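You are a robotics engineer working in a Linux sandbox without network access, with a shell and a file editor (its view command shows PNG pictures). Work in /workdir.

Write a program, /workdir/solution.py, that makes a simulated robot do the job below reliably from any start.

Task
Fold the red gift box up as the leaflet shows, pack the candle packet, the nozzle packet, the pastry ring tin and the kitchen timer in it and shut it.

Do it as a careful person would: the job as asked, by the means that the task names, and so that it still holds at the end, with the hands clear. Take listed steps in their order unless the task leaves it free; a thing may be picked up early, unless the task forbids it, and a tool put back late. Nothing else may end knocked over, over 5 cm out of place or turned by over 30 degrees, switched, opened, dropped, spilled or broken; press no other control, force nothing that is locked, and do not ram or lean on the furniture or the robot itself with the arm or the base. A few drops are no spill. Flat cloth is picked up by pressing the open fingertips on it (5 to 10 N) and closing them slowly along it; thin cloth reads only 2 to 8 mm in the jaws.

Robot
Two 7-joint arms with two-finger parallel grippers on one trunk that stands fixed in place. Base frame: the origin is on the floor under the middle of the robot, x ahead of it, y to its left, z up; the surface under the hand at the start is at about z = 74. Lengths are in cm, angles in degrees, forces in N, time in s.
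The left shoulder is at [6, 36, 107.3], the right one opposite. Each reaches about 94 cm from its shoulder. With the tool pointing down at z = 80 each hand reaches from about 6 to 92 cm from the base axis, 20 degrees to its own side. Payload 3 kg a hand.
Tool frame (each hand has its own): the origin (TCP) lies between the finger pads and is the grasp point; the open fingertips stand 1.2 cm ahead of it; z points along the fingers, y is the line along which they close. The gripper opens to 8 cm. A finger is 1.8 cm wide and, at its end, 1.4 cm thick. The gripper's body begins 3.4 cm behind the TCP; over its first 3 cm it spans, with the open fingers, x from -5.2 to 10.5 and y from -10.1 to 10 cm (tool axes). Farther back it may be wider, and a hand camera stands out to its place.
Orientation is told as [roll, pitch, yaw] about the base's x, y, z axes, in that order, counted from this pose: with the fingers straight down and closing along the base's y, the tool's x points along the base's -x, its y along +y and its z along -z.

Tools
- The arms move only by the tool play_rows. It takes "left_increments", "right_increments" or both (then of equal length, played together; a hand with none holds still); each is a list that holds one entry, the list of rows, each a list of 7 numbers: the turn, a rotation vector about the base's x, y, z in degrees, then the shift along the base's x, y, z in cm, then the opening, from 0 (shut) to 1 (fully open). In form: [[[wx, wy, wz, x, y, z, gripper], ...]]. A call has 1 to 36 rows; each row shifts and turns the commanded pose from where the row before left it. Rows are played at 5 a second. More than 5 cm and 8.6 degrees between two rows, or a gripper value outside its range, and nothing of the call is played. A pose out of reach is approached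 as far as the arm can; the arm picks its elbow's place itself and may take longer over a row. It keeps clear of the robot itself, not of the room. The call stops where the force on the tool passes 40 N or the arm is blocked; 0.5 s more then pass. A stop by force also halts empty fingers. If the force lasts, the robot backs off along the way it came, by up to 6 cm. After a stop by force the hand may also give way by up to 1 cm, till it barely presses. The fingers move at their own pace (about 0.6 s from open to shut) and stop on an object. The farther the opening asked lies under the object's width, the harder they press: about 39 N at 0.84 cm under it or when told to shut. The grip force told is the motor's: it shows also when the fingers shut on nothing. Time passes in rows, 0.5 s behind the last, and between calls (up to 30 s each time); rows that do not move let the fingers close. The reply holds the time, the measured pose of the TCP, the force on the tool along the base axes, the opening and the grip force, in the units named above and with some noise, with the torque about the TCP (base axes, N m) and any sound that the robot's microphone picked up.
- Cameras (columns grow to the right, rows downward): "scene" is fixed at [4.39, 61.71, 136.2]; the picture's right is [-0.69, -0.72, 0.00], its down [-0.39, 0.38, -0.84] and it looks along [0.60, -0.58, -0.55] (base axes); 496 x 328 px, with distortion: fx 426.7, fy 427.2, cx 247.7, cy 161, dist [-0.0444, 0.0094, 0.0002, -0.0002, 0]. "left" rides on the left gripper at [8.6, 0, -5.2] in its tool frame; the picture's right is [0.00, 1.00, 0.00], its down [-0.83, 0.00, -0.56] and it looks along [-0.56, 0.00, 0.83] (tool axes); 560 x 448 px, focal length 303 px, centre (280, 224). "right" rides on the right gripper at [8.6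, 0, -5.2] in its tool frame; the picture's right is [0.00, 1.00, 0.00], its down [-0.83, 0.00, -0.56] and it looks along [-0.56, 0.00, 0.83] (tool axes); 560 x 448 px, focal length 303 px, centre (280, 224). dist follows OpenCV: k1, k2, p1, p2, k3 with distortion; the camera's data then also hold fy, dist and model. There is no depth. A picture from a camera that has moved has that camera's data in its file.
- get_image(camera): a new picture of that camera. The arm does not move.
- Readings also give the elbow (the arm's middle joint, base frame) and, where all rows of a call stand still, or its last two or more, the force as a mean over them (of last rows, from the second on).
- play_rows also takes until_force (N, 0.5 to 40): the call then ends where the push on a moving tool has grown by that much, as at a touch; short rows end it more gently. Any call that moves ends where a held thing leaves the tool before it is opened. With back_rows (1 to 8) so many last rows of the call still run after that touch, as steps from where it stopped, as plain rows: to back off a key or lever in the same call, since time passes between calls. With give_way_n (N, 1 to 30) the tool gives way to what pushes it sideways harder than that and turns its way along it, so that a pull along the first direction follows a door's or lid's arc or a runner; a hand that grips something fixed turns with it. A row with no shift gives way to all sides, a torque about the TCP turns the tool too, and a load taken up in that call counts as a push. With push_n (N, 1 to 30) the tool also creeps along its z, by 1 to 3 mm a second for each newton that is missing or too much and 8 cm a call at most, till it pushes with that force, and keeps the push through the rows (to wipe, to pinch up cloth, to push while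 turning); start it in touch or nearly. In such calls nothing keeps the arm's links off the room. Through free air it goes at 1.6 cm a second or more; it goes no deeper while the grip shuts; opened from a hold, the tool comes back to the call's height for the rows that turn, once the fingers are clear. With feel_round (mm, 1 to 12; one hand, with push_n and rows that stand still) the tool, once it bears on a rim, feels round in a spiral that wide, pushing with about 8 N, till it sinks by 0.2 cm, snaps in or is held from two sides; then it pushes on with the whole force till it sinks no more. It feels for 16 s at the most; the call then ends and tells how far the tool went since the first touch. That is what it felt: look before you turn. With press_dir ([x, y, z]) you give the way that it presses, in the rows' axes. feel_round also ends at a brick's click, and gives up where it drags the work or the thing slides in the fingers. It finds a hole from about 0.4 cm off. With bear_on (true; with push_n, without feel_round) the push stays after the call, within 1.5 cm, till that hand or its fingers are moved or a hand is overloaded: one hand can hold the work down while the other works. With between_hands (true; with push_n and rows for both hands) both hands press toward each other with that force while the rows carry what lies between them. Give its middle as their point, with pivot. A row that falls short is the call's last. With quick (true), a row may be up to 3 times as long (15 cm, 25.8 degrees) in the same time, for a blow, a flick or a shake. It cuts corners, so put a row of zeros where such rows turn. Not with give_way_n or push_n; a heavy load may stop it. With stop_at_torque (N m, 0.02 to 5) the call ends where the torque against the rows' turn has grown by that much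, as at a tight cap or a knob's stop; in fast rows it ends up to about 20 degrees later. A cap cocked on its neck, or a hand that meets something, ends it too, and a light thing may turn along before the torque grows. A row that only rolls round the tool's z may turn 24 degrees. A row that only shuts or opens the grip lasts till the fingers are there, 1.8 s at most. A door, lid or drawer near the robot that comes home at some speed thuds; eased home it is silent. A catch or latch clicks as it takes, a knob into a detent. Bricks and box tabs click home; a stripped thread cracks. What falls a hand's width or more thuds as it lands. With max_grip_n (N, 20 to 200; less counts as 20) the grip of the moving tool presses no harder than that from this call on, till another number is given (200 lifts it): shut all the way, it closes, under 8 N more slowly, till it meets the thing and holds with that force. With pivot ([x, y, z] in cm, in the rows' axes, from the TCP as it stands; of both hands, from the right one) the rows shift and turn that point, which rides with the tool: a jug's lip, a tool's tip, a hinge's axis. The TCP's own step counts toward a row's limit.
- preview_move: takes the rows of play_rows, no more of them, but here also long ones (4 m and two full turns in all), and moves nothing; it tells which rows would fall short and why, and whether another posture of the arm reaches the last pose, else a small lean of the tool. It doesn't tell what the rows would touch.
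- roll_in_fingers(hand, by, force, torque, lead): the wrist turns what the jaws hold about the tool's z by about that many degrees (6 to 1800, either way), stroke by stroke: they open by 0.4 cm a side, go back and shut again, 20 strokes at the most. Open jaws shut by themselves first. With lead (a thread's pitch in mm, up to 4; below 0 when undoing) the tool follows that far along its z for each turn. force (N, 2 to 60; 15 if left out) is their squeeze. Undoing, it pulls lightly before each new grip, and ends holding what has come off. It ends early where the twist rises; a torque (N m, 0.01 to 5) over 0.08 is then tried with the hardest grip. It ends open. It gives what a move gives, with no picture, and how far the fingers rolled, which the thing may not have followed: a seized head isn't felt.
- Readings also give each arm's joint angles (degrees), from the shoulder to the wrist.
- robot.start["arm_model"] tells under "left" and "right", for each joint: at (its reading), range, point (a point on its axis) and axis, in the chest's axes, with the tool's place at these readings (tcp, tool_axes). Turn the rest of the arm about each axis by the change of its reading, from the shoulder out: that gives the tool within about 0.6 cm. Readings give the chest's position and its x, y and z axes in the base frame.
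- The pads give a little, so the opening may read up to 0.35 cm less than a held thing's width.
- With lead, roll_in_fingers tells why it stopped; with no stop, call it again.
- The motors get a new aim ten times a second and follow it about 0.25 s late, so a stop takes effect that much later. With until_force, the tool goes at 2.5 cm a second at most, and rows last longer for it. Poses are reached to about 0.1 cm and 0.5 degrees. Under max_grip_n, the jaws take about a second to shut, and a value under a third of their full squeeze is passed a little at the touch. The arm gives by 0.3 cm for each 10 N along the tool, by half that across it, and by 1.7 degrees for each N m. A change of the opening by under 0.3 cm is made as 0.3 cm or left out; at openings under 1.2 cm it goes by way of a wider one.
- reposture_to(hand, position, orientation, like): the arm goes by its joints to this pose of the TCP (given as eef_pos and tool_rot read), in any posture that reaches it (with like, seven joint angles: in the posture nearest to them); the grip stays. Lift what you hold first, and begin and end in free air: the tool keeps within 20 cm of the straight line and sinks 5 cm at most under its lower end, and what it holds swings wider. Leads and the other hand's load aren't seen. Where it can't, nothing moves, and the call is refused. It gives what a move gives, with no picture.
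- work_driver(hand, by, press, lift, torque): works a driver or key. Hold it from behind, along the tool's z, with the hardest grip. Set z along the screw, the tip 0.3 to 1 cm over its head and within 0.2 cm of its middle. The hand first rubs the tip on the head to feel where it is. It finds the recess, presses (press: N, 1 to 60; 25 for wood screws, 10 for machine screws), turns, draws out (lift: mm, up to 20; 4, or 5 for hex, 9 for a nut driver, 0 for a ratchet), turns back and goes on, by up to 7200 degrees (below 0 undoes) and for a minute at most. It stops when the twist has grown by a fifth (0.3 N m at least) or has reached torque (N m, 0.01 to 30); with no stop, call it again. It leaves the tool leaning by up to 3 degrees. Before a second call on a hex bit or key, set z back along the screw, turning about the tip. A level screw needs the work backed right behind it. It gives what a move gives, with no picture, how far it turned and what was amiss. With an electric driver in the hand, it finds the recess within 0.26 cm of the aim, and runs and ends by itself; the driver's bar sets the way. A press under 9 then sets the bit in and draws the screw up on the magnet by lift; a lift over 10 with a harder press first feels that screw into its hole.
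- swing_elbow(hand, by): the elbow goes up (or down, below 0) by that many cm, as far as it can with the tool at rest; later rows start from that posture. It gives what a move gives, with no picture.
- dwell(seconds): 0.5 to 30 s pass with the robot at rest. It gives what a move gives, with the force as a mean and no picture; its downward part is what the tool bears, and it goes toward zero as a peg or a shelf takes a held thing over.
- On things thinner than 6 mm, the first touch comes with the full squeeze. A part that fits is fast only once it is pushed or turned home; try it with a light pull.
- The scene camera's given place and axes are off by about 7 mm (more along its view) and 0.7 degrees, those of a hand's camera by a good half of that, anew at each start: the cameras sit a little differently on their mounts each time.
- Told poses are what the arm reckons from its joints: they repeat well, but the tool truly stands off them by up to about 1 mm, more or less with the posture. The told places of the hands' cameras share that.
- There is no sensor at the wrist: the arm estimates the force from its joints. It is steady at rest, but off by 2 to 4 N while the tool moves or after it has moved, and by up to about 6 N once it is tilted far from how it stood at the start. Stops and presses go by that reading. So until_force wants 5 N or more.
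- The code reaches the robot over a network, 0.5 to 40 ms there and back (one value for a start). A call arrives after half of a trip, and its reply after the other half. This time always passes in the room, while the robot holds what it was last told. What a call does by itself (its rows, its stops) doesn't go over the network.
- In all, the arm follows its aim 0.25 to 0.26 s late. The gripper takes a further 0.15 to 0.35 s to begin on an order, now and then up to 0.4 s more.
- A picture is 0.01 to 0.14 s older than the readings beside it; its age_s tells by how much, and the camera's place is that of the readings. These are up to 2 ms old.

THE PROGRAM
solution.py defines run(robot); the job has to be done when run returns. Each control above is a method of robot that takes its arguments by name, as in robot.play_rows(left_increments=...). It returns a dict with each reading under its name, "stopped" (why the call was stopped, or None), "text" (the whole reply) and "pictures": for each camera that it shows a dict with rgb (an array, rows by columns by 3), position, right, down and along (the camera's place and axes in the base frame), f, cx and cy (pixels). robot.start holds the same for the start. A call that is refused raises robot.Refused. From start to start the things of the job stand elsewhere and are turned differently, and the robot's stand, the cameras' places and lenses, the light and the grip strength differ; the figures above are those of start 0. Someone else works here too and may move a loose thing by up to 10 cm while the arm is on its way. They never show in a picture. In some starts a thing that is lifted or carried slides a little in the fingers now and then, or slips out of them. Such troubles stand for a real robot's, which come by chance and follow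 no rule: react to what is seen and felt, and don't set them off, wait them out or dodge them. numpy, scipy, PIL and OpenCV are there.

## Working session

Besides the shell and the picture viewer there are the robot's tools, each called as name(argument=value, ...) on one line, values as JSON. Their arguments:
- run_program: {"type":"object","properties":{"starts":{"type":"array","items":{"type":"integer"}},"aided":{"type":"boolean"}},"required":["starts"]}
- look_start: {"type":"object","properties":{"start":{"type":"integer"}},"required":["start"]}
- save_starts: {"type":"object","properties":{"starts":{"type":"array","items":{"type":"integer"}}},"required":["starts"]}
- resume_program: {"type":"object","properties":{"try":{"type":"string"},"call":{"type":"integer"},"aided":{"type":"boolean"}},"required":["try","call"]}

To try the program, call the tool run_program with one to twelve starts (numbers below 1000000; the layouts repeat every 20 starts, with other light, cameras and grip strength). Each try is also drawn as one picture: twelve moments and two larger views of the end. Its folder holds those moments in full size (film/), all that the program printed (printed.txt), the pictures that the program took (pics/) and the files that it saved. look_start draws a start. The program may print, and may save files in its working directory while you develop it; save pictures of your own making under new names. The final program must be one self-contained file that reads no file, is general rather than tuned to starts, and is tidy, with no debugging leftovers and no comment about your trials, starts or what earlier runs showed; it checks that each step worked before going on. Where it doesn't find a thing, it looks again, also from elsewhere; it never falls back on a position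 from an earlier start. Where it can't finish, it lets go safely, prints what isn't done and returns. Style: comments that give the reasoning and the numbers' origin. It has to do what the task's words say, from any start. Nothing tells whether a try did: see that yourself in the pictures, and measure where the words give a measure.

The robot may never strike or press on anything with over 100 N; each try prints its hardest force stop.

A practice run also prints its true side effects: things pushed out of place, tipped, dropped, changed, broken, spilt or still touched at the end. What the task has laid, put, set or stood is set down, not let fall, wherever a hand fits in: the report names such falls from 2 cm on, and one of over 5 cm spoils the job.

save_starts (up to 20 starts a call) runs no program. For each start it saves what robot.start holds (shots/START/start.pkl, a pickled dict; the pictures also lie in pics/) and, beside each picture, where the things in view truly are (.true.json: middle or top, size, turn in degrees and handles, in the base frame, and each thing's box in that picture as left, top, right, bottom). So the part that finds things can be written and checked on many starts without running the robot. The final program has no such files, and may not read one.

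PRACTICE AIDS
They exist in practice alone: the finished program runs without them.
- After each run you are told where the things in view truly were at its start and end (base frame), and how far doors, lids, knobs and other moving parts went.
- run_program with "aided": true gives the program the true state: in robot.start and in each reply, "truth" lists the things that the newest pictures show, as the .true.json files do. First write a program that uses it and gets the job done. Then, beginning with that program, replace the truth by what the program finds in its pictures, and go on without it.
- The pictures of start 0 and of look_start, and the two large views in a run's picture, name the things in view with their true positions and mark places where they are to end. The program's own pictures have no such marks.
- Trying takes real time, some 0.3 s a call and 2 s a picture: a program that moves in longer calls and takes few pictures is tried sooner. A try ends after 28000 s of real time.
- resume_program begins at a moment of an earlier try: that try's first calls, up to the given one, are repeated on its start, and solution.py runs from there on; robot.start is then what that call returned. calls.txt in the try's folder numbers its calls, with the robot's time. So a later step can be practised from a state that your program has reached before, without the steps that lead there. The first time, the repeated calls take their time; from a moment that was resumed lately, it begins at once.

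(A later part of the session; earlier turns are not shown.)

```bash
cd /workdir && cat src/h_tray.py
```

```text
# ---------------------------------------------------------------------------------------------
# Motions for the sides, the ears and the front wall
# ---------------------------------------------------------------------------------------------
# A crease that is held bent for some seconds keeps about KEEP of what lay beyond its first
# SPRING degrees, so a panel that is to stand upright has to be bent to about 150 degrees.
KEEP, SPRING, SOAK = 0.6, 6, 5
SIDE = {'near': -1, 'far': 1}               # the sign of u
HIGH = 26                                   # height at which motions begin and end


def across(hand, lean=0):
    """Jaws along u, camera and body turned away from the other hand."""
    return leaning(SIGN[hand] * V, lean, SIGN[hand] * V)


def watch(job, right):
    """The left camera looks along the box; the right one from the lid's end or from a side."""
    job.enter(left=tool((0, 14, HIGH), across('left', 10), 8), right=right)


END_VIEW = tool((0, -26, HIGH), across('right', 10), 8)
SIDE_VIEWS = [tool((s * u, -13, HIGH), leaning(s * U, lean, s * U), 8) for u, lean in ((15, 6), (9, 0)) for s in (-1, 1)]


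def close_up(job):
    """Both cameras low over the flat blank."""
    poses = {hand: tool((-3, v, 13), DOWN, 8) for hand, v in zip(HANDS, (11, -21))}
    job.enter(**{hand: at_height(pose, HIGH) for hand, pose in poses.items()})
    job.together(**{hand: [pose] for hand, pose in poses.items()})


def begin(job, **poses):
    """Come down to these poses from above and from wider apart, and take a last look."""
    job.enter(**{hand: at_height(shifted(pose, 6 * SIGN[hand] * V), HIGH) for hand, pose in poses.items()})
    job.together(**{hand: [pose] for hand, pose in poses.items()})
    job.confirm(*poses)


def leave(job):
    job.together(**{hand: [at_height(job.aim(hand), max(HIGH, job.aim(hand).p[2]))] for hand in job.busy})


def let_go(job, hand):
    """A hand that bears on the card aims up to 2 cm into it, and has to come free in the first row."""
    job.go(hand, shifted(job.aim(hand), 3 * UP), step=4, slack=3)
    job.sync(hand)


def hold_down(job, hand, pose, force=26):
    """Pin the card with the hand in this pose, so that the other hand's push cannot shift it."""
    job.approach(hand, shifted(pose, 1.2 * UP))
    job.touch(hand, shifted(pose, -0.8 * UP), 6)
    job.bear_on(hand, pose, force)


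class Edge(namedtuple('Edge', 'hinge out length upright')):
    """A panel as one hand works on it: a point under the hinge, the direction and the distance to
    the free edge, and the tool's axes.  Fingers are placed at `r` from the hinge and height `z`."""

    def finger(self, r, z, tilt, opening, aside):
        R = turn(np.cross(UP, self.out), tilt) @ self.upright
        return tool(self.hinge + r * self.out + z * UP, R, opening, aside * self.out)

    def back(self, r, z, tilt=-1):
        """The back of the shut fingers, on the side that faces the hinge."""
        return self.finger(r, z, tilt, 0, -FINGER)

    def pad(self, r, z, tilt=0):
        """The pad of the outer finger of the open hand."""
        return self.finger(r, z, tilt, 8, 4)


def prise(job, hand, edge, bite, way):
    """Take a flat panel's edge along (r, z) points, although no fingertip gets under the card as it lies.

    The fingers push `bite` cm into the edge.  That loads the arm like a spring, with 10 N or so, and
    friction then carries the edge up with them.
    """
    beside = edge.length + 0.7
    job.approach(hand, edge.back(beside, 8), edge.back(beside, 1))
    # The arm's height is only good to a millimetre, so it is taken from a touch on the table.
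    # Past the table's edge there is none, and the fingers may go lower.
    z = max(job.touch(hand, edge.back(beside, -0.6), 5) - 0.6, -0.2)
    job.expect(z < 0.25, 'something lies beside the card')
    # Fingers that slide on the table jam and hop, so they feel for the edge 1.3 mm over it and
    # sink to 0.4 mm only there.
    job.go(hand, edge.back(beside, z + 0.13))
    off = job.touch(hand, edge.back(edge.length - 1.2, z + 0.13), 6, step=0.15) - 1.2
    job.expect(off > -0.9, 'the edge of the card is not felt')
    z += 0.04
    for _ in range(2):
        job.approach(hand, edge.back(edge.length + off + 0.15, z))
    job.go(hand, edge.back(edge.length + off - bite, z), step=0.15)
    job.go(hand, *[edge.back(r + off - bite, z + 0.95 * height) for r, height in way])
    job.wait(SOAK)
    job.go(hand, shifted(job.aim(hand), 1.5 * edge.out - 0.8 * UP), edge.back(beside + 0.6, 2), step=0.5)
    job.approach(hand, edge.back(beside + 0.6, 4))


def overbend(job, hand, edge, now, peak):
    """Push a half-raised panel over to `peak` degrees, hold it there and let it come back."""
    length, half = edge.length, CARD / 2

    def at(a):
        # Up to the vertical the pad pushes the edge; beyond, the finger's end pushes the face.
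        if a <= 85:
            # A low panel hardly comes nearer as it rises, so the pad leads it, or it would slip off.
            lead, tilt = np.interp(a, (30, 75), (0.6, 0)), np.interp(a, (20, 40), (2.6, 0))
            return edge.pad(length * cos(a) + half * sin(a) - lead, max(0.25, half + length * sin(a) - 0.9), tilt)
        r = length - 0.85
        return edge.pad(r * cos(a) + half * sin(a), half + r * sin(a) - half * cos(a))

    # The pad sets out well below the edge, and meets it wherever it is.
    now = np.clip(now - 15, 11, 80)
    outside = shifted(at(now), (length * (1 - cos(now)) + 1.3) * edge.out)
    job.approach(hand, at_height(outside, 9), outside)
    job.go(hand, at(now), step=0.5)
    job.go(hand, *map(at, np.arange(now, 90, 5)), *map(at, np.linspace(90, peak, 13)))
    job.wait(SOAK)
    job.go(hand, *map(at, np.linspace(peak, 70, 9)))
    job.go(hand, edge.pad(2.8, 6), edge.pad(2.8, 8), step=2)


def lift_side(job, side, worker, lean, bite):
    """One hand pins the base while the other lifts a side, till it keeps about 20 degrees."""
    s, holder = SIDE[side], OTHER[worker]
    edge = Edge(vec(s * SIDE_U, 6 * SIGN[worker], 0), s * U, WALL, across(worker))
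    # The gripper's body is 20 cm wide and lower than a wall, so it has to miss a side that stands.
    beside = job.box['far side' if side == 'near' else 'near side'] > 15
    pin = tool((2.9 * s * beside, 2.5 * SIGN[holder], CARD), across(holder, lean), 6 if beside else 8)
    begin(job, **{holder: shifted(pin, 12 * UP + 3 * SIGN[holder] * V), worker: edge.back(2, 14)})
    job.go(holder, shifted(pin, 6 * UP))
    hold_down(job, holder, pin)
    prise(job, worker, edge, bite, [(WALL * cos(a), WALL * sin(a)) for a in (1, 2, 3.5, 5, *np.arange(7, 48, 2.5))])
    let_go(job, holder)
    leave(job)


def stand_side(job, side, worker, lean, peak):
    """The other hand pins the flat front or the lid, just clear of the ears that stick out along it.

    The push acts near that hand, so that it does not swing the blank round.
    """
    holder = OTHER[worker]
    edge = Edge(vec(SIDE[side] * SIDE_U, 5 * SIGN[holder], 0), SIDE[side] * U, WALL, across(worker))
    pin = tool((0, 16.2 * SIGN[holder], CARD), across(holder, lean), 8)
    begin(job, **{holder: shifted(pin, 12 * UP), worker: shifted(edge.pad(5.6, 14), 8 * SIGN[worker] * V)})
    hold_down(job, holder, pin)
    overbend(job, worker, edge, job.box[side + ' side'], peak)
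    let_go(job, holder)
    leave(job)


def pin_by_palm(job, holder, lean, worker_pose, v=2.6):
    """With the sides up, the gripper's body bears on their top edges and steadies them too."""
    outward = SIGN[holder] * V
    # The body begins 4.6 cm above the fingers' end and is 2.4 cm thick there.
    height = WALL + CARD / 2 - 4.6 * cos(lean) + 1.2 * sin(lean)
    palm = tool(v * outward + height * UP, across(holder, lean), 0)
    begin(job, **{holder: shifted(palm, 12 * UP + 4 * outward), OTHER[holder]: worker_pose})
    job.go(holder, shifted(palm, 6 * UP))
    hold_down(job, holder, palm, 22)


def fold_ears(job, worker, lean, tilt, peaks):
    """Shut fingers walk round each ear's hinge at the worker's end of the box."""
    f, R = SIGN[worker], across(worker, tilt)

    def at(s, a, z=3.5, gap=0.0):
        along, normal = vec(-s * sin(a), f * cos(a), 0), vec(s * cos(a), f * sin(a), 0)
        # The fingers' end is 2.8 by 1.86 cm; its leading corner meets the ear 3.9 cm from the hinge.
        corner = np.tanh(4 * normal) * (FINGER + 0.3, 0.93, 0)
        reach = np.abs(normal) @ (FINGER + 0.3, 0.93, 0)
        return tool(vec(s * SIDE_U, f * EAR_V, z) + (3.9 + corner @ along / 2) * along
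                    + (CARD / 2 + reach + gap) * normal, R, 0)

    pin_by_palm(job, OTHER[worker], lean, tool((0, 14 * f, 14), R, 0), v=3.6)
    for side, peak in peaks.items():
        s = SIDE[side]
        job.approach(worker, at(s, -8, 8, 1.2), at(s, -8, gap=1.2))
        job.go(worker, *[at(s, a) for a in np.linspace(-5, peak, 20)])
        job.wait(SOAK)
        job.go(worker, *[at(s, a) for a in np.linspace(peak, 70, 8)], at(s, 70, 5.5), at(s, 70, 8))
    let_go(job, OTHER[worker])
    leave(job)


def slide_box(job, place, hand, camera, lean):
    """Pinch the near side, which stands from the first fold on, and slide the box over the table."""
    R = leaning(SIGN[hand] * V, lean, camera * SIGN[hand] * V)
    grip = tool((-SIDE_U, 0, 2.9), R, 3.6)
    begin(job, **{hand: shifted(grip, 14 * UP)})
    job.approach(hand, shifted(grip, 4 * UP), shifted(grip, -0.15 * U))
    job.go(hand, grip)
    job.pinch(hand, (0.1, 0.7), 20)
    R_box, t_box = box_frame(job.box)
    R_new, t_new = box_frame(place)
    job.go(hand, moved(shifted(grip._replace(opening=0), 0.05 * UP), R_box.T @ R_new, R_box.T @ (t_new - t_box)),
           step=1.5)
    job.grip(hand, 3.2)
    job.rise(hand, HIGH)
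    job.box.update({key: place[key] for key in POSE})


def lift_front(job, camera, lean, bite):
    """Lift the front's three panels by their free edge.

    They curl as they come up, most at the wall's top, and only a crease bent past 20 degrees keeps
    anything.  Once the edge stays off the table, a finger pad takes it along a wider arc.
    """
    edge = Edge(WALL_V * V, V, FRONT_END - WALL_V, axes(-UP, camera * U))
    curls = [dict(job.box, front=a, top=1.6 * a, inner=a) for a in (0.2, 0.4, 0.7, *np.arange(1, 18, 0.7))]
    pin_by_palm(job, 'right', lean, edge.back(7, 12))
    prise(job, 'left', edge, bite, [front_edge(curl)[1:] - (WALL_V, CARD / 2) for curl in curls])
    job.approach('left', *[edge.pad(edge.length + 0.8, 3, 2.6)] * 3, edge.pad(edge.length + 0.7, 0.2, 2.6), step=2)
    job.go('left', edge.pad(edge.length + 0.4, 0.2, 2.6), edge.pad(edge.length - 0.45, 0.2, 2.6), step=0.25)
    job.go('left', *[edge.pad(r * cos(a), r * sin(a) - 0.6, np.interp(a, (25, 60), (2.6, 20)))
                     for a in (7, 10, 13, 16, 20, 24, *range(28, 66, 4))
                     for r in [np.interp(a, (4, 20, 40, 70), (9.85, 9.6, 9.4, 9.3))]])
    job.wait(2)
    job.go('left', edge.pad(5.85, 7, 20), edge.pad(8.85, 4.5, 10), edge.pad(10.6, 4.5), edge.pad(10.6, 9), step=1)
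    let_go(job, 'right')
    leave(job)


def front_edge(box):
    """Where the front's free edge is, in the box's frame."""
    R, t = panel_frames(dict(box, x=0, y=0, yaw=0))['inner']
    return R @ (FRONT_END * V) + t - TABLE * UP


def close_front(job, camera, lean):
    """Stand the front wall, roll the inner wall over the ears and press its tabs home.

    The fingers work over one tab, 5 cm from the middle, where they miss the other hand's bracket.
    """
    edge = Edge(vec(5 * camera, WALL_V, 0), V, FRONT_END - WALL_V, axes(-UP, camera * U))

    def over_top(f, tilt=20):
        """On the inner wall, 4 cm from the standing wall's top and f degrees from the vertical."""
        return edge.back(-0.25 - 4 * sin(f) + 0.15 * cos(f), 5.2 + 4 * cos(f) + 0.15 * sin(f), tilt)

    def jaws(inner, width, z, tilt=0, squeeze=0.0):
        pose = edge.finger(inner + width / 2 - WALL_V, z, tilt, width, 0)
        return pose._replace(opening=max(0, width - squeeze))

    if front_edge(job.box)[1] > 9.5:
        under = np.clip(front_edge(job.box)[2] - 0.9, 1.2, 3.6)
        pin_by_palm(job, 'right', lean, edge.back(10.6, 12, 20))
        job.approach('left', edge.back(10.6, under, 20))
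        job.go('left', *[edge.back(r * cos(a), 0.15 + r * sin(a), 20) for a in range(int(under * 6.7), 106, 4)
                         for r in [np.interp(a, (24, 100), (9.0, 8.6))]], step=0.8)
        job.go('left', *[over_top(f) for f in range(40, 71, 6)])
        # The push is now downward, so the palm may leave; it would be in the opening fingers' way.
        palm = job.aim('right')
        job.approach('right', *[shifted(palm, vec(0, *by)) for by in ((-1, 2), (-3.2, 4.6), (-12, 6))], step=2.6)
        job.go('left', *map(over_top, np.linspace(70, 88, 6), np.linspace(20, 0, 6)))
        # The jaws open till the outer finger has passed the wall.
        job.go('left', *[jaws(5.3 - 0.6 * k, 4 * k, 5.5) for k in np.linspace(0, 1, 10)], max_grip_n=200)
    else:
        # A front that has been folded before leans out by 40 degrees, with the inner wall about level.
        # The outer finger stands it up again, and the inner one comes in over the inner wall.
        pin = tool((0, -16.2, CARD), across('right', lean), 8)
        begin(job, right=shifted(pin, 12 * UP), left=jaws(4.6, 8, 13, 15))
        hold_down(job, 'right', pin)
        job.approach('left', jaws(4.6, 8, 4.2, 15))
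        job.go('left', jaws(0.6, 8, 5.4, 15), step=0.4, max_grip_n=200)
        job.go('left', *[jaws(8.55 - w, w, 4.4 + w / 8, 15) for w in np.linspace(8, 4, 8)])
        let_go(job, 'right')
    curl = []
    for f in range(96, 137, 5):
        r = np.interp(f, (90, 150), (2.8, 3.4))
        inner = 7.48 - r * sin(f) + 0.15 * cos(f)
        curl.append(jaws(inner, np.interp(f, (96, 130), (8.7, 8.35)) - inner, 5.07 + r * cos(f) + 0.15 * sin(f)))
    job.go('left', *curl)
    # The tabs scrape over the base on their last 20 degrees.  That takes a pinch as low as the
    # gripper's body allows, with the inner finger the lower one.
    job.go('left', jaws(5, 3.5, 1.45, -5), step=0.3)
    job.go('left', *[jaws(8.5 - w, w, 1.4, -5, 0.9) for w in np.linspace(3.5, 1.2, 10)])
    for force in (14, 20, 24):
        job.grip('left', 0)
        job.sync('left')
        # Jaws that bear down with 20 N as they open wipe the tabs into the mouths of their slots.
        # Then the gripper's body presses the wall's top down till they click.
        pinched = job.aim('left')
        loose = shifted(pinched._replace(opening=1.7), -1.05 * UP)
        job.go('left', shifted(pinched, -0.95 * UP), shifted(pinched, -UP), loose, loose, loose, step=0.25)
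        job.sync('left')
        job.touch('left', shifted(job.aim('left'), -1.4 * UP), force)
        job.go('left', at_height(job.aim('left'), pinched.p[2] - 0.15), step=0.5)
        if job.clicks >= 2:
            break
    job.grip('left', 4)
    leave(job)
```

```bash
cd /workdir && cat src/i_lid.py src/k_steps.py
```

```text
# ---------------------------------------------------------------------------------------------
# Motions for the back wall and the lid
# ---------------------------------------------------------------------------------------------
def lid_frame(back, lid):
    """The lid's hinge, the direction to its free end and the normal of its inner face."""
    total = back + lid
    return (vec(0, -WALL_V - WALL * cos(back), CARD / 2 + WALL * sin(back)),
            vec(0, -cos(total), sin(total)), vec(0, sin(total), cos(total)))


def front_grip(camera, lean):
    """Jaws open round the top of the double front wall; the body leans away from the camera."""
    return Pose(vec(0, DOUBLE_V, 3.7), leaning(-camera * U, lean, camera * U), 4)


def take(job, hand, grip, widths):
    """Go in along the fingers and pinch a wall."""
    job.approach(hand, shifted(grip, -6 * grip.R[:, 2]), grip)
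    job.pinch(hand, widths, 30)


def give_up(job, hand):
    job.grip(hand, 4)
    job.go(hand, shifted(job.aim(hand), -6 * job.aim(hand).R[:, 2]), step=2)


def roll_tray(job, hand, camera, lean):
    """Fold the back crease by rolling the tray onto its back wall; the lid stays on the table."""
    grip = front_grip(camera, lean)
    hinge = vec(0, -WALL_V, CARD / 2)

    def rolled(degrees):
        R = turn(U, degrees)
        return moved(grip._replace(opening=0), R, hinge - R @ hinge - 0.12 * UP)

    begin(job, **{hand: at_height(shifted(grip, -6 * grip.R[:, 2]), 17)})
    take(job, hand, grip, (0.6, 1.4))
    job.go(hand, *map(rolled, np.linspace(0, 91, 23)))
    job.wait(SOAK)
    job.go(hand, *map(rolled, np.linspace(91, 0, 20)))
    give_up(job, hand)
    leave(job)


def twist_tab(job, name, camera, lean, holder_camera):
    """The left hand holds the tray while the right pinches a wing or the flap and turns it in.

    The fingers allow about 100 degrees before they meet the lid, of which some 55 stay.
    """
    hinge, along, normal = lid_frame(job.box['back'], job.box['lid'])
    if name == 'flap':
        hinge, out, toward = hinge + LID * along, along, -U
    else:
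        out = SIDE[name.split()[0]] * U
        hinge, toward = hinge + WING_U * out + 11.8 * along, along

    def at(a, opening=0):
        radial = cos(a) * out + sin(a) * normal
        z = -cos(lean) * radial - sin(lean) * toward
        return Pose(hinge + 2.75 * radial, axes(z, camera * (sin(lean) * radial - cos(lean) * toward)), opening)

    hold, now = front_grip(holder_camera, 0), job.box[name]
    ready = shifted(at(now, 4), -6 * at(now).R[:, 2])
    begin(job, left=at_height(hold, 17), right=ready)
    take(job, 'left', hold, (0.6, 1.4))
    take(job, 'right', at(now, 4), (0.1, 0.7))
    job.go('right', *map(at, np.linspace(now, 102, 22)))
    job.wait(4)
    job.go('right', *map(at, np.linspace(102, 52, 10)))
    give_up(job, 'right')
    give_up(job, 'left')
    leave(job)


def stand_wings(job, tilt, peaks):
    """The left hand pins the lid's root on the table while the right overbends the wings.

    Leaning by 30 degrees, the left gripper also keeps the tray from tipping up.  Its fingers stay
    within 3.2 cm of the middle, which the wings do not reach.
    """
    def root(a):
        return tool(vec(0, -WALL_V, CARD / 2) + turn(U, -a) @ (0, -6.9, 0.6), across('left', 30), 3.6)

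    above = job.box['back'] + 20
    waiting = tool((0, -24, 24), across('right', tilt), 8)
    begin(job, left=at_height(root(above), 16), right=waiting)
    job.approach('left', root(above))
    job.go('left', *map(root, np.arange(above, 3, -4)))
    job.touch('left', shifted(root(0), -0.8 * UP), 8)
    job.bear_on('left', shifted(root(0), -0.45 * UP), 24)
    for side, peak in peaks.items():
        edge = Edge(vec(SIDE[side] * WING_U, -23.6, 0), SIDE[side] * U, WING, across('right', tilt))
        overbend(job, 'right', edge, job.box[side + ' wing'], peak)
    job.go('right', waiting)
    let_go(job, 'left')
    job.go('left', root(45), at_height(root(45), 14), step=1)
    leave(job)


def lid_at(total):
    """The lid's frame as it is pushed over: the back wall rises first, till it meets the ears."""
    back = total if total < 60 else np.interp(total, (60, 75, 100, 114), (60, 71, 86, 90))
    return lid_frame(back, total - back)


def shut_lid(job, lean):
    """The right hand raises the lid from behind and presses it down; the left tucks the flap in."""
    def finger(point, slant, opening=8, depth=1.0):
        """The right hand's front finger on a point: with its back (depth 1) or its pad (0)."""
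        return tool(point, leaning(-V, slant, -U), opening, (opening / 2 + depth * FINGER) * V)

    def on_lid(total, distance, slant=28, opening=8, depth=1.0):
        hinge, along, normal = lid_at(total)
        return finger(hinge + distance * along - CARD / 2 * normal, slant, opening, depth)

    def lifting(total):
        if total > 60:
            return on_lid(total, LID - 1.5, 30, np.interp(total, (70, 110), (0, 8)))
        pose = on_lid(total, LID, 30, 0)    # the lid's end rides on the slanting finger
        return shifted(pose, np.interp(total, (34, 55), (0.7, 1.5)) * pose.R[:, 2])

    def on_ridge(total, slant=0):
        """Pressing straight down on the flap's hinge, so that the box does not slide."""
        hinge, along, _ = lid_at(total)
        return finger(hinge + LID * along + CARD / 2 * UP, slant, depth=0.5)

    def backing(gape):
        """The front finger on the lid, `gape` degrees from shut, and the rear one behind the back wall."""
        reach = 8 * cos(28) - 0.2
        return finger((0, -WALL_V + reach, 5.23 + reach * np.tan(np.radians(gape))), 28, depth=0)

    def fence(v, z, slant):
        """The corner of the left fingers' end that is nearest to the box."""
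        pose = tool((0, v, z), across('left', slant), 3)
        return shifted(pose, 0.9 * pose.R[:, 0])

    # While the lid is pushed over, the left fingers stand before the front wall.  At this slant the
    # gripper's body is 0.8 cm off the flap's way and its camera 1.2 cm above the table.
    stop = fence(WALL_V + 0.2, 4.4, 47)
    total = job.box['back'] + job.box['lid']
    if job.box['lid'] < 25:
        hold = tool((-SIDE_U, 3.5, 3.2), across('left', 35), 3)
        behind = shifted(lifting(total), -5 * V)
        begin(job, left=shifted(hold, -14 * hold.R[:, 2]), right=at_height(behind, max(behind.p[2], 18)))
        take(job, 'left', hold, (0.1, 0.7))
        job.approach('right', behind, shifted(lifting(total), -V))
        job.go('right', *map(lifting, np.append(np.arange(total, 124, 4), 124)))
        job.go('right', on_lid(124, 14.5, 10), on_lid(124, 15.2, 0), on_ridge(124), step=0.7)
        give_up(job, 'left')
        job.approach('left', shifted(stop, vec(0, 5, 5)), shifted(stop, V))
        job.go('left', stop)
        # The wings enter the tray on the way to 143 degrees.  Then the finger slides back along the
        # lid, slanting so that it does not drag the box, and clears the flap for the left hand.
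        job.go('right', *map(on_ridge, np.linspace(124, 143, 14)))
        job.go('right', *[on_ridge(143, slant) for slant in np.linspace(0, 29, 8)])
        job.go('right', on_lid(143, LID), on_lid(143, 8.9), step=0.5)
        job.go('right', *[on_lid(total, 8.9) for total in np.linspace(143, 152, 5)],
               *[on_lid(total, 7.5, depth=0) for total in np.linspace(152, 160, 5)], backing(18))
    else:
        # A lid that has been down before stands about upright, and a level push brings it over.
        behind = finger((0, -16, 8.5), 40, depth=0)
        begin(job, left=shifted(stop, vec(0, 8, 12)), right=shifted(behind, vec(0, -8, 10)))
        job.approach('left', shifted(stop, vec(0, 5, 5)), shifted(stop, V))
        job.go('left', stop)
        job.approach('right', shifted(behind, -4 * V), behind)
        job.go('right', backing(18), step=0.6)
    # To clear the inner wall the flap has to be at 98 degrees when the lid is 15 degrees from shut.
    # The fingers' almost upright sides push it there; a push from above would only sink the lid.
    job.approach('left', shifted(stop, 4 * V), fence(13, 6.1, lean), fence(11, 6.1, lean))
    job.go('left', fence(6.6, 6.1, lean), step=0.35)
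    try:
        job.expect(job.touch('right', backing(11.5), 10) < 0.3, 'the flap does not go in')
    except Trouble:
        job.go('right', shifted(job.aim('right'), vec(0, -3, 4)), step=1)
        raise
    job.go('left', fence(8.8, 6.3, lean), fence(12, 12, lean), step=1)
    job.touch('right', backing(-1), 25)
    job.wait(SOAK)
    job.go('right', shifted(job.aim('right'), vec(0, -2, 5)), step=1)
    leave(job)


# ---------------------------------------------------------------------------------------------
# The leaflet's steps, each checked in pictures before the next begins
# ---------------------------------------------------------------------------------------------
def overview(job, shift=0):
    """Poses in which both cameras look at the table from 50 cm above its front edge."""
    R = leaning(U, 12, -U)
    return {hand: job.in_box(Pose(vec(36, y + shift, TABLE + 50) - R @ CAMERA, R, 8))
            for hand, y in zip(HANDS, (12, -28))}


def watch_from_above(job):
    job.enter(**overview(job))


def survey(job):
    """Find the blank, the goods and the free part of the table, and calibrate the cameras."""
    for shift in (0, 15, -15):
        job.together(step=4, **{hand: [pose] for hand, pose in overview(job, shift).items()})
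        far = {hand: job.view(hand) for hand in HANDS}
        views = list(far.values())
        box = find_blank(views)
        job.goods = {name: seen for name in GOODS for seen in [find_good([far['left']], name)] if seen}
        if box is None or len(job.goods) < 2:
            continue
        places = [seen.p for seen in job.goods.values()]
        job.box, job.room = box, Room(views, box, places)
        seen = {hand: [far[hand]] for hand in HANDS}
        for motion, variants in ((close_up, [{}]), (watch, options(right=[END_VIEW]))):
            with suppress(Trouble):
                perform(job, motion, variants)
                for hand in HANDS:
                    seen[hand].append(job.view(hand))
                leave(job)
        job.box, job.mounts, quality = calibrate(seen, box)
        if quality > 0.7:
            job.room = Room(views, job.box, places)
            return
        job.mounts = {hand: np.zeros(6) for hand in HANDS}
    raise Trouble('the blank and the goods are not to be found')


def inspect(job, expected=None):
    """Measure the box with both cameras; if it is not as it should be, from high up first."""
    expected = expected or {}
    lid_is_up = max(job.box['back'], expected.get('back', 0)) > 8
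    viewpoints = options(right=(SIDE_VIEWS if lid_is_up else []) + [END_VIEW, shifted(END_VIEW, 8 * V)])
    try:
        perform(job, watch, viewpoints)
        job.look(expected)
    except Trouble:
        everything = {**{name: job.box[name] for name in PANELS if name != 'base'}, **expected}
        perform(job, watch_from_above)
        job.box = fit_box([job.view(hand) for hand in HANDS], job.box, everything)[0]
        perform(job, watch, viewpoints)
        job.look({name: job.box[name] for name in everything})


def back_off(job):
    """Let go of whatever the hands hold and lift them clear."""
    for hand in HANDS:
        job.sync(hand)
        pose = job.aim(hand)
        if pose.p[2] < HIGH - 1:
            with suppress(Trouble):
                job.grip(hand, max(pose.opening, min(8, job.width(hand) + 1.5)))
                job.go(hand, shifted(job.aim(hand), 2 * UP - 2 * pose.R[:, 2]), step=4)
            with suppress(Trouble):
                job.rise(hand, HIGH)


def attempt(job, motion, variants, expected):
    """Play a motion and measure what has come of it; returns whether it ran to its end."""
    try:
        if job.box['near side'] > 65:
            make_room(job, motion, variants)
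        perform(job, motion, variants)
    except Trouble as trouble:
        print(f'{motion.__name__} broken off: {trouble}')
        back_off(job)
        inspect(job, {name: job.box[name] for name in expected})
        return False
    inspect(job, expected)
    return True


def tries(job, goal, reached, count=5):
    """Count attempts till the goal is reached; give up after `count` of them."""
    for number in range(count):
        if reached():
            return
        yield number
    job.expect(reached(), f'could not {goal}')


def peak_for(job, angle):
    """How far to bend a crease for it to rest at this angle; the fingers reach 166 degrees."""
    return min(angle / job.keep + SPRING, 166)


def fold_sides(job):
    """The near side comes first: once it stands, it is the handle by which the box is slid."""
    for side in SIDE:
        name = side + ' side'
        either = dict(side=[side], lean=(22, 14), worker=HANDS)
        for number in tries(job, f'lift the {name}', lambda: job.box[name] > 13):
            attempt(job, lift_side, options(bite=[0.5 + number / 10], **either), {name: 22})
        # A side that leans in would stop the inner wall, one that leans out is pulled upright by it.
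        # The first bend stays well short, and shows how much this card keeps.
        for number in tries(job, f'stand the {name}', lambda: job.box[name] > 83):
            target = 75 if side == 'near' and job.box[name] < 55 else 87
            peak = peak_for(job, target)
            # The table turns the ears out a little while the side lies bent over.
            expected = {name: target, side + ' front ear': -4, side + ' back ear': -4}
            if attempt(job, stand_side, options(peak=[peak], **either), expected):
                job.keep = np.clip(job.box[name] / (peak - SPRING), 0.45, 0.8)


def fold_all_ears(job):
    """The front wall presses its ears the last degrees; short back ears would push the lid open."""
    for worker, end, target in (('right', 'back', 82), ('left', 'front', 77)):
        def short():
            return [side for side in ('far', 'near') if job.box[f'{side} {end} ear'] < target - 12]

        for number in tries(job, f'fold in the {end} ears', lambda: not short()):
            peaks = {side: peak_for(job, target + 4 * number) for side in short()}
            expected = {name: job.box[name] for name in ('near side', 'far side')}
            attempt(job, fold_ears, options(worker=[worker], peaks=[peaks], lean=(20, 26), tilt=(0, 10)),
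                    {**expected, **{f'{side} {end} ear': target for side in peaks}})


def fold_front(job):
    for number in tries(job, 'lift the front', lambda: front_edge(job.box)[2] > 2.5):
        attempt(job, lift_front, options(bite=[0.5 + number / 10], lean=(20,), camera=(-1, 1)),
                {'front': 22, 'top': 10, 'inner': 5})
    shut = {'front': 89.5, 'top': 89, 'inner': 90, 'near side': 89, 'far side': 89,
            'near front ear': 90, 'far front ear': 90}
    # Each tab clicks as it goes home, and a wall that is not locked springs back to 50 degrees.
    for _ in tries(job, 'lock the front wall', lambda: job.clicks >= 2 and job.box['front'] > 75):
        attempt(job, close_front, options(lean=(20,), camera=(-1, 1)), shut)
    # A locked wall is square, whereas pictures tell its three angles apart poorly.
    job.box.update(shut)
    inspect(job)


def fold_back(job):
    for _ in tries(job, 'fold the back wall', lambda: job.box['back'] > 20):
        attempt(job, roll_tray, options(lean=(20, 35), camera=(-1, 1), hand=HANDS[::-1]), {'back': 34, 'lid': 0})


def fold_lid(job):
    for name, lean, camera in (('near wing', 64, 1), ('far wing', 64, -1), ('flap', 0, -1)):
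        for _ in tries(job, f'turn in the {name}', lambda: job.box[name] > 35):
            attempt(job, twist_tab, options(name=[name], lean=[lean], camera=(camera, -camera), holder_camera=(-1, 1)),
                    {name: 55, 'back': job.box['back'], 'lid': job.box['lid']})

    def short():
        return [side for side in ('far', 'near') if job.box[side + ' wing'] < 84]

    # Wings that lean out would land on the sides instead of going in between them.
    for number in tries(job, 'stand the wings', lambda: not short()):
        # They are soft, so the arm gives less than at a side and the same aim bends them 8 % more.
        peaks = {side: peak_for(job, (91 + 4 * number) / 1.08) for side in short()}
        attempt(job, stand_wings, options(peaks=[peaks], tilt=(13, 20)),
                {'back': 15, 'lid': 0, **{side + ' wing': 91 for side in peaks}})
    # That has pressed the back wall down again, to where it would jam under the ears' corners.
    fold_back(job)


def shut_box(job):
    for _ in tries(job, 'shut the lid', lambda: job.box['back'] + job.box['lid'] > 176):
        attempt(job, shut_lid, options(lean=(10, 16, 22)), {'back': 89, 'lid': 92, 'flap': 88})


STEPS = (('find the things', survey), ('fold up the sides', fold_sides), ('fold in the ears', fold_all_ears),
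         ('fold and lock the front wall', fold_front), ('fold up the back wall', fold_back),
         ('fold the wings and the flap', fold_lid), ('pack the goods', pack_goods), ('shut the box', shut_box))


def run(robot):
    job = Job(robot)
    for number, (_, step) in enumerate(STEPS):
        try:
            step(job)
        except Trouble as trouble:
            back_off(job)
            print(f'Stopped: {trouble}.  Not done:', ', '.join(name for name, _ in STEPS[number:]))
            return
    print('The box is folded, packed and shut.')
```

```bash
cd /workdir && cat src/j_pack.py src/z_dev.py
```

```text
# ---------------------------------------------------------------------------------------------
# Packing
# ---------------------------------------------------------------------------------------------
# The goods lie in two lanes and two rows, with a packet and a round good in each lane and each row.
# They keep within LANE of the middle, 0.8 cm clear of where the lid's wings come down.  The fingers
# need 2 to 3 cm before and behind a good, so the back row is set down short and pushed up to the ears.
LANE, REAR, FINGER_GAP = 6.25, -7.25, 1.95
GRIP_Z = 0.9                                # above a good's underside, the fingers miss the tray's rim
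# The hand as boxes in the tool's frame: x from, x to, |y| from, |y| to, height above the fingers' end.
FINGER_BOXES = vec((-0.9, 0.9, 0, 1.4, 0), (-0.9, 0.9, 0, 2.0, 2.2), (-0.9, 0.9, 0, 2.6, 3.2))
BODY_BOXES = vec((-2.3, 2.3, 0, 10, 4.6), (-5.2, 0, 0, 1.6, 5.4), (0, 10.5, 0, 2, 6))


def berth(name, packed):
    """The u of a good's lane, the v at which it is set down and the v at which it ends."""
    good, in_back_row = GOODS[name], len(packed) < 2
    u = (LANE - good.length / 2) * (1 if is_round(name) == in_back_row else -1)
    if in_back_row:
        return u, -3.6 + good.width / 2, REAR + good.width / 2
    behind = next(other for other in packed if is_round(other) != is_round(name))
    v = REAR + GOODS[behind].width + FINGER_GAP + good.width / 2
    return u, v, v


def peer(job, spots, height, camera):
    """Pictures from a height over places in the room; the left camera looks almost straight down."""
    R = leaning(-camera, 22, camera)
    poses = [job.in_box(Pose(vec(*spot[:2], TABLE + height) - R @ CAMERA, R, 8)) for spot in spots]
    job.enter(left=at_height(poses[0], max(20, poses[0].p[2])))
    views = []
    for pose in poses:
        job.go('left', pose)
        views.append(job.view('left'))
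    return views


def look_at(job, spots, height):
    """Take pictures, and note all goods that they show whole."""
    views = perform(job, peer, options(spots=[spots], height=[height], camera=(-U, -V, V, U)))
    job.goods.update({name: seen for name in GOODS for seen in [find_good(views, name)] if seen and seen.miss < 0.3})
    return views


def locate(job, name):
    """Measure a good from near by; where it is not at its last place, look over the table first."""
    middle = box_frame(job.box)[1]
    last = job.goods[name].p if name in job.goods else middle + 38 * V
    for spot in (None, last - 6 * U, middle, middle + 22 * V, middle + 45 * V - 8 * U, middle + 25 * V + 15 * U):
        with suppress(Trouble):
            if spot is not None:
                seen = find_good(look_at(job, [spot], 42), name)
                job.expect(seen, f'the {name} is not there')
                last = seen.p
            # From straighter above and from the front, the walls hide nothing of a good in the box.
            for _ in range(2):
                views = look_at(job, [last - 2 * V, last + 8 * V], 26)
                seen = find_good(views, name, may_tilt=True)
                job.expect(seen, f'the {name} is not there')
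                if seen.miss < 0.4 and np.linalg.norm((seen.p - last)[:2]) < 4:
                    job.goods[name] = seen
                    return views
                last = seen.p
    raise Trouble(f'the {name} is not to be found')


def obstacles(job, name):
    """Points on the box, the other goods and the floor round a good."""
    points = [RIMS[panel][0] @ R.T + t for panel, (R, t) in panel_frames(job.box).items() if panel != 'base']
    for other in job.goods.keys() - {name}:
        top = np.split(corners(other, *job.goods[other][:2]), 2)[0]
        rim = np.vstack(np.linspace(top, np.roll(top, 1, 0), 2 if is_round(other) else 12))
        points += list(np.linspace(rim, job.goods[other].p + THICK / 2 * UP, 5))
    around = np.mgrid[-12:13, -12:13].reshape(2, -1).T + job.goods[name].p[:2]
    return np.vstack(points + [np.c_[around, np.full(len(around), TABLE + FLOOR)]])


def hand_room(pose, points):
    """Least distance of the points from the fingers and from the body, on their way in as well."""
    x, y, z = ((points - pose.p) @ pose.R).T[..., None]
    boxes = np.vstack([FINGER_BOXES + vec(0, 0, 0.5, 0.5, 0) * pose.opening, BODY_BOXES]).T
    outside = np.maximum([np.maximum(boxes[0] - x, x - boxes[1]), np.maximum(boxes[2] - abs(y), abs(y) - boxes[3]),
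                          boxes[4] - (TIP - z)], 0)
    return [part.min() for part in np.split(np.linalg.norm(outside, axis=0), [len(FINGER_BOXES)], axis=1)]


def grips(job, name):
    """Ways to take a good, the best first, as (pose, width, whether it can go to its berth that way)."""
    good, (p, R, _) = GOODS[name], job.goods[name]
    normal = R[:, 2] * np.sign(R[2, 2])
    spins = range(0, 180, 15) if is_round(name) else (0, 90)
    jaws = [(R @ turn(UP, spin) @ V, good.length if spin else good.width) for spin in spins] + [(normal, THICK)]
    lowest = TABLE + FLOOR + GRIP_Z
    points, choices = obstacles(job, name), []
    for (y, width), up, way, slack in product(jaws, (normal, UP), (1, -1), (2, 0.7)):
        z = (up @ y) * y - up
        if z[2] < -cos(50):
            z = unit(z)
            pose = tool(p + z * min(0.8, (lowest - p[2]) / z[2]), np.c_[np.cross(way * y, z), way * y, z],
                        min(width + slack, 8))
            direct = width == good.width and -z @ normal > cos(10)
            # Chance breaks ties, so that a grip which has failed is not repeated for ever.
            fingers, body = hand_room(pose, points)
            merit = (min(fingers, body, 0.7) + 0.3 * direct + slack / 20 - pose.R[0, 0] / 20 - z[2] / 2
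                     + job.random.uniform(0, 0.08))
            if body > 0.2:
                choices.append((merit, (job.in_box(pose), width, direct)))
    return [grip for _, grip in sorted(choices, key=lambda choice: -choice[0])[:8]]


def free_spot(job, name):
    """A place before the box (u, v) to lay a good down flat and take it anew."""
    def room(spot):
        place = job.in_room(Pose(vec(*spot, 1), DOWN, 0)).p
        others = [np.linalg.norm(place - seen.p) - 3 for other, seen in job.goods.items() if other != name]
        return min(job.room.distance(place[None])[0], place[0] - job.room.edge, spot[1] - WALL_V, *others)

    return max(product(range(-4, 13, 2), range(13, 24, 2)), key=room)


def carry(job, name, grip, place, spot, camera):
    """Take a good and set it down: at its place in the box, or else at a free spot on the table."""
    pose, width, direct = grip
    seen = job.in_box(Pose(*job.goods[name][:2], 0))
    R = axes(-UP, camera * U)
    if not direct:
        # The hand leans so as to bring the good nearer to level; it drops flat from there.
        normal = pose.R.T @ seen.R[:, 2]
        R = R @ turn(V, np.clip(wrap(heading((-normal[2], normal[0])), 180), -28, 35))
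    held = (corners(name, *seen[:2]) - pose.p) @ pose.R @ R.T
    floor = FLOOR if direct else 0
    down = Pose(vec(*(place if direct else spot), floor - held[:, 2].min()) - held.mean(0) * (1, 1, 0), R, 0)

    job.enter(left=at_height(pose, 20))
    job.go('left', shifted(pose, -7 * pose.R[:, 2]))
    job.confirm_good(name)
    job.approach('left', shifted(pose, -4.5 * pose.R[:, 2]))
    job.expect(job.touch('left', pose, 8) < 0.5, f'the fingers do not get round the {name}')
    job.pinch('left', (width - 0.6, width + 0.3), 20)
    # It stays as low as the other goods allow, and rises only to cross the wall.
    way = [shifted(pose._replace(opening=0), 3 * UP)]
    distance = np.linalg.norm(pose.p[:2])
    if distance > 16:                       # the front wall's corner, a good and a finger make 16 cm
        way.append(down._replace(p=way[0].p * (16 / distance, 16 / distance, 1)))
    if direct or distance < 16:
        over_wall = max(down.p[2] - floor + WALL + 1.4, way[0].p[2])
        way += [at_height(way[-1], over_wall), at_height(down, over_wall)]
    job.approach('left', *way, at_height(down, way[-1].p[2]), step=2.5)
    job.expect(job.touch('left', shifted(down, 1.2 * UP), 8, step=0.5) < 0.4, f'the {name} has come down on something')
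    job.touch('left', shifted(down, -0.5 * UP), 6)
    job.grip('left', job.width('left') + 0.7)
    job.rise('left', 16)
    return job.in_room(shifted(down, held.mean(0))).p, direct


def push_back(job, name, start, end, camera):
    """The fingers spread between the front wall and a good of the back row, and so push it up to its place.

    A plain push would drag the light box along.
    """
    def spread(v, z, slack=0.0):
        # The inner wall's face is at v = 7.33, and at its top the finger is 2.6 cm thick.
        rear, front = v + GOODS[name].width / 2 + FINGER + slack, 7.33 - 2.6 - slack / 2
        return tool((start[0], (rear + front) / 2, z), axes(-UP, camera * U), max(front - rear, 0))

    job.enter(left=spread(start[1], 19, 0.6))
    job.approach('left', spread(start[1], 4, 0.6))
    job.expect(job.touch('left', spread(start[1], 1.2, 0.6), 8) < 0.5, f'there is no room before the {name}')
    job.go('left', *[spread(end, 1.2)] * 5, *[spread(end, 1.2, 0.6)] * 4, spread(end, 6, 0.6), step=0.4)
    job.rise('left', 16)
    return job.in_room(Pose(vec(start[0], end, LYING), DOWN, 0)).p


def pack(job, name, packed):
    """Bring a good to its berth and see that it lies there; returns False after a mishap."""
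    u, v, end = berth(name, packed)
    set_down = False
    for _ in range(6):
        views = locate(job, name)
        if set_down:
            job.follow(views)
        seen = job.goods[name]
        (at_u, at_v, z), R, _ = job.in_box(Pose(seen.p, seen.R, 0))
        askew = 0 if is_round(name) else abs(wrap(heading(R[:, 0]), 180))
        in_lane = (set_down and z < LYING + 0.5 and abs(R[2, 2]) > cos(10) and abs(at_u - u) < 0.45
                   and askew < 8 and end - 0.6 < at_v < v + 0.8)
        if in_lane and at_v < end + (0.35 if end < v else 0.8):
            return True
        try:
            if in_lane:
                place = perform(job, push_back, options(name=[name], start=[(at_u, at_v)], end=[end], camera=(-1, 1)))
            else:
                place, set_down = perform(job, carry, options(name=[name], grip=grips(job, name), place=[(u, v)],
                                                              spot=[free_spot(job, name)], camera=(-1, 1)))
            job.goods[name] = seen._replace(p=place)
        except Trouble as trouble:
            print(f'packing the {name}: {trouble}')
            recover(job, name)
            return False
    return False


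def recover(job, name):
    """Set down what the hand still holds, and look where the good and the box have got to."""
    job.sync('left')
    pose = job.aim('left')
    if pose.opening == 0:
        job.goods[name] = job.goods[name]._replace(p=job.aims['left'].p)
        if job.width('left') > THICK - 0.5:
            with suppress(Trouble):
                job.touch('left', at_height(pose, GRIP_Z + TIP - 0.5), 6)
    back_off(job)
    inspect(job)
    look_at(job, [job.goods[name].p - 6 * U], 42)


def pack_goods(job):
    """The box is slid to where it can be shut while it is still empty."""
    def ease(name):
        # Near goods come first, and those whose way to the box leads over no other one.
        start = job.goods[name].p
        way = np.linspace(start, box_frame(job.box)[1], 30)[:, :2]
        gaps = [np.linalg.norm(way - job.goods[other].p[:2], axis=1).min() for other in waiting if other != name]
        distance = np.linalg.norm(way[-1] - way[0])
        return min(gaps + [7]) - distance / 8 + (50 if distance < 14 else -2 * mishaps[name])

    make_room(job, shut_lid, options(lean=(10, 16, 22)))
    for name in GOODS.keys() - job.goods.keys():
        locate(job, name)
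    job.room.mind(3)
    packed, waiting, mishaps = [], list(GOODS), dict.fromkeys(GOODS, 0)
    while waiting:
        # The second good of a row is of the other shape than the first.
        name = max((name for name in waiting if len(packed) % 2 == 0 or is_round(name) != is_round(packed[-1])), key=ease)
        if pack(job, name, packed):
            packed.append(name)
            waiting.remove(name)
        else:
            mishaps[name] += 1
            job.expect(mishaps[name] < 8, f'could not pack the {name}')
    middle = box_frame(job.box)[1]
    look_at(job, [middle - 5 * V, middle + 5 * V], 30)
    for name, seen in job.goods.items():
        reach = np.abs(corners(name, *job.in_box(Pose(seen.p, seen.R, 0))[:2])).max(0)
        job.expect(np.all(reach < (SIDE_U, WALL_V, WALL)), f'the {name} does not lie in the box')
    job.room.mind(0)
    inspect(job)


# ===== development only =====
import pickle, time, sys, os
np.set_printoptions(precision=2, suppress=True, linewidth=220)
NAMES = {'front': 'front wall', 'top': 'wall top', 'inner': 'inner wall', 'back': 'back wall', 'lid': 'lid', 'flap': 'lid flap',
         'near side': 'right side', 'far side': 'left side', 'near front ear': 'right front ear', 'far front ear': 'left front ear',
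         'near back ear': 'right back ear', 'far back ear': 'left back ear', 'near wing': 'right lid wing', 'far wing': 'left lid wing'}
SHORT = {k: ''.join(w[0] for w in k.split()).upper() if ' ' in k else k[:2] for k in NAMES}
TRACE = [()]
_print, QUIET = print, [True]
def print(*a):
    s = ' '.join(map(str, a)); open('log.txt', 'a').write(s + '\n')
    if not QUIET[0] or any(w in s for w in ('FAILED', 'END', 'broken off', 'packing the', 'DRIFT', 'leant')): _print(s[:150])
class Spy:
    def __init__(s, robot, n=0):
        s.r, s.n, s.T, s.start, s.Refused, s.pics, s.clock = robot, n, {}, robot.start, robot.Refused, [], 0; s.note(robot.start)
    def note(s, o):
        t = o.get('truth')
        if t:
            for x in (t.get('things', t) if isinstance(t, dict) else t): s.T[x['name'].replace('red gift box ', '')] = dict(x, n=s.n)
    def __getattr__(s, name):
        def call(**kw):
            o = getattr(s.r, name)(**kw); s.n += 1; s.note(o); s.clock = o.get('clock', s.clock)
            extra = [l for l in o['text'].split('\n') if l and not l.startswith(('left_', 'right_', 'clock', 'chest', 'left joints', 'right joints')) and 'as much as' not in l and 'stops so far' not in l]
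            if TRACE[0] and name in ('play_rows', 'dwell'):
                g = lambda k: '%s=%.0f' % (SHORT[k], s.T[NAMES[k]]['now']) if s.T[NAMES[k]]['n'] == s.n else ''
                b = s.true_box(); Rb, tb = box_frame(b)
                def hs(h):
                    p, R, _ = measured(o, h); t = Rb.T @ (p + R @ (0, 0, TIP) - tb)
                    return '%s(%.2f %.2f %.2f|%.0f %.0f %.0f)' % (h[0].upper(), *t, *(Rb.T @ o[h + '_ft_force'])) if t[2] < 9 else ''
                line = ' '.join(['    #%d' % s.n, *[g(k) for k in TRACE[0]], '[%.1f %.1f %.1f]' % (b['x'], b['y'], b['yaw']), hs('left'), hs('right')])
                if '|' in line: print(line)
            if name == 'reposture_to':
                d = np.abs(np.array(o[kw['hand'] + '_joint angles']) - kw['like']).max()
                if d > 10: print('   #%d posture off by %.0f' % (s.n, d), np.round(kw['like']), o[kw['hand'] + '_joint angles'])
            elif name != 'get_image' and extra and not ('until_force' in kw and len(extra) == 1 and 'grown' in extra[0]) and not 'push_n' in kw: print('   #%d' % s.n, ' | '.join(extra)[:160])
            return o
        return call
    def true_box(s):
        b = s.T.get('red gift box')
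        if not b: return None
        return dict({k: s.T[v]['now'] for k, v in NAMES.items() if v in s.T}, x=b['centre'][0], y=b['centre'][1], yaw=wrap(b['yaw'] - 180))
LOG = []
_View = View.__init__
def _vinit(s, picture, mount, robot_balls=()):
    s.args = (picture, mount, robot_balls); _View(s, picture, mount, robot_balls)
View.__init__ = _vinit
_fit_box = fit_box
def fit_box(views, box, expected):
    t0 = time.process_time(); new, q = _fit_box(views, box, expected); T = SPY.true_box()
    LOG.append(dict(n=SPY.n, views=[v.args for v in views], box=dict(box), expected=dict(expected), truth=T, fit=dict(new), q=q))
    who = sys._getframe(2).f_code.co_name
    s = '  #%d %s q%.2f' % (SPY.n, who, q)
    if T:
        s += ' err %s' % vec(*[new[k] - T[k] for k in POSE])
        s += ' ' + ' '.join('%s=%.1f/%.1f' % (SHORT[k], new[k], T[k]) for k in NAMES if k in T and (k in expected or abs(new[k] - T[k]) > 3))
    else:
        s += ' %s ' % vec(*[new[k] for k in POSE]) + ' '.join('%s=%.1f' % (SHORT[k], new[k]) for k in expected)
    if who != 'perform' and not (sys._getframe(1).f_code.co_name == 'confirm' and T and max(abs(new[k] - T[k]) for k in 'xy') < .4 and q > .4): print(s)
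    return new, q
def save(job, tag):
    d = {k: v for k, v in job.__dict__.items() if k not in ('robot', 'reply', 'room', 'arms', 'aims', 'goods')}
    d['arms'] = {h: a.__dict__ for h, a in job.arms.items()}; d['aims'] = {h: tuple(p) for h, p in job.aims.items()}; d['goods'] = {k: tuple(v) for k, v in job.goods.items()}
    pickle.dump((d, {k: v for k, v in job.reply.items() if k != 'pictures'}, SPY.T, tag), open('state%d.pkl' % SPY.n, 'wb'))
    if job.room and not os.path.exists('room.pkl'): pickle.dump({k: (v.astype(np.float16) if isinstance(v, np.ndarray) else v) for k, v in job.room.__dict__.items()}, open('room.pkl', 'wb'))
_attempt, _perform = attempt, perform
def attempt(job, motion, *a, **k):
    save(job, STEP[0]); return _attempt(job, motion, *a, **k)
_best = best_plan
def best_plan(job, motion, variants, places):
    p = _best(job, motion, variants, places)
    if motion not in (watch, peer, close_up) and (len(places) > 1 or sys._getframe(1).f_code.co_name == 'perform'):
        print('#%d t%.0f %s' % (SPY.n, SPY.clock, motion.__name__), 'PLACE' if len(places) > 1 else '', 'score %.1f' % p.score, p.place and vec(*[p.place[k] for k in POSE]).round(1),
              p.variant and ' '.join('%s=%s' % (k, {a: round(float(b)) for a, b in v.items()} if k == 'peaks' else round(float(v), 2) if isinstance(v, float) else v) for k, v in p.variant.items() if k not in ('place', 'seen', 'grip', 'start', 'spot')), p.variant['grip'][1:] if p.variant and 'grip' in p.variant else '')
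    return p
GLOG = []
_find_good = find_good
def find_good(views, name, may_tilt=False):
    s = _find_good(views, name, may_tilt); T = SPY.T.get(name); who = sys._getframe(1).f_code.co_name
    if may_tilt or who == 'confirm_good':
        GLOG.append(dict(n=SPY.n, name=name, views=[v.args for v in views], truth=T))
        if may_tilt or s is None or s.miss > .2: print('  #%d %s %s' % (SPY.n, who[:7], name[:6]), 'NONE' if s is None else 'miss %.2f' % s.miss + (' err %s yaw %.0f tilt %.0f/%s' % (s.p - T['centre'], wrap(heading(s.R[:, 0]) - T['yaw'], 180) * ('packet' in name), np.degrees(np.arccos(s.R[2, 2])), T.get('tilt')) if T else '') + ' at %s' % JOB[0].in_box(Pose(s.p, s.R, 0)).p)
    return s
_pack = pack
def pack(job, name, packed):
    if name in SKIP: return True
    return _pack(job, name, packed)
_ear = ear_angle
def ear_angle(views, box, name):
    a = _ear(views, box, name); print('      ', SHORT[name], a); return a
def traced(motion, keys, rows=8):
    def run_it(job, **variant):
        global ROWS
        real = isinstance(job, Job)
        if real: TRACE[0], ROWS = keys, rows
        try: return motion(job, **variant)
        finally:
            if real: TRACE[0], ROWS = (), 36
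    run_it.__name__ = motion.__name__
    return run_it
_play = Job.play
def _checked(s, rows, **k):
    before = {h: s.joints(h) for h in rows}
    try: return _play(s, rows, **k)
    finally:
        for h, way in rows.items():
            q, end = before[h], measured(s.reply, h)
            if np.linalg.norm(end.p - way[-1].p) > 2: continue
            for p in way: q, _ = s.arms[h].solve(q, p.p[None], p.R[None], 3)
            if np.abs(q - s.joints(h)).max() > 14: print('   #%d DRIFT' % SPY.n, h, q[0].round().astype(int), s.joints(h)[0].round().astype(int), 'own %.1f margin %.0f' % (s.arms[h].own_gap(q)[0], s.arms[h].margin(q)[0]))
Job.play = _checked
_tries = tries
def tries(job, goal, reached, count=5):
    return _tries(job, goal, reached, min(count, COUNT))
COUNT = 5
PRE = lambda job: None
STEP, JOB, SKIP = [0], [None], ()
RESUME, STOP, RSTOP = None, 99, None
def run(robot):
    global SPY, STOP
    import glob
    if RESUME and robot.start['clock'] > 1:
        STOP = RSTOP or STOP; folder, n = RESUME; SPY = Spy(robot, n); find = lambda f: glob.glob('/workdir/runs/%s/**/%s' % (folder, f), recursive=True)[0]
        d, reply, SPY.T, first = pickle.load(open(find('state%d.pkl' % n), 'rb')); job = Job.__new__(Job); job.__dict__.update(d); job.robot, job.reply = SPY, reply
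        for h in HANDS: a = Arm.__new__(Arm); a.__dict__.update(d['arms'][h]); job.arms[h] = a; job.aims[h] = Pose(*d['aims'][h])
        job.goods = {k: Sighting(v[0] + UP * 1.05 * (v[0][2] < 74.6), *v[1:]) for k, v in d['goods'].items()}
        job.room = Room.__new__(Room); job.room.__dict__.update({k: (v.astype(float) if isinstance(v, np.ndarray) else v) for k, v in pickle.load(open(find('room.pkl'), 'rb')).items()})
    else:
        SPY = Spy(robot); job = Job(SPY); first = 0
    JOB[0] = job
    try:
        PRE(job)
        for STEP[0] in range(first, min(STOP, len(STEPS))):
            save(job, STEP[0]); print('== #%d' % SPY.n, STEPS[STEP[0]][0]); STEPS[STEP[0]][1](job)
        save(job, STEP[0] + 1); print('== #%d END' % SPY.n, 'keep %.2f' % job.keep, 'clicks', job.clicks)
    except Trouble as trouble:
        back_off(job); print('FAILED', trouble)
    finally:
        for e in LOG + GLOG: e['views'] = [(dict(p, rgb=cv2.imencode('.png', p['rgb'])[1]), m, b) for p, m, b in e['views']]
        pickle.dump(LOG, open('looks.pkl', 'wb')); pickle.dump(GLOG, open('goods.pkl', 'wb'))
```

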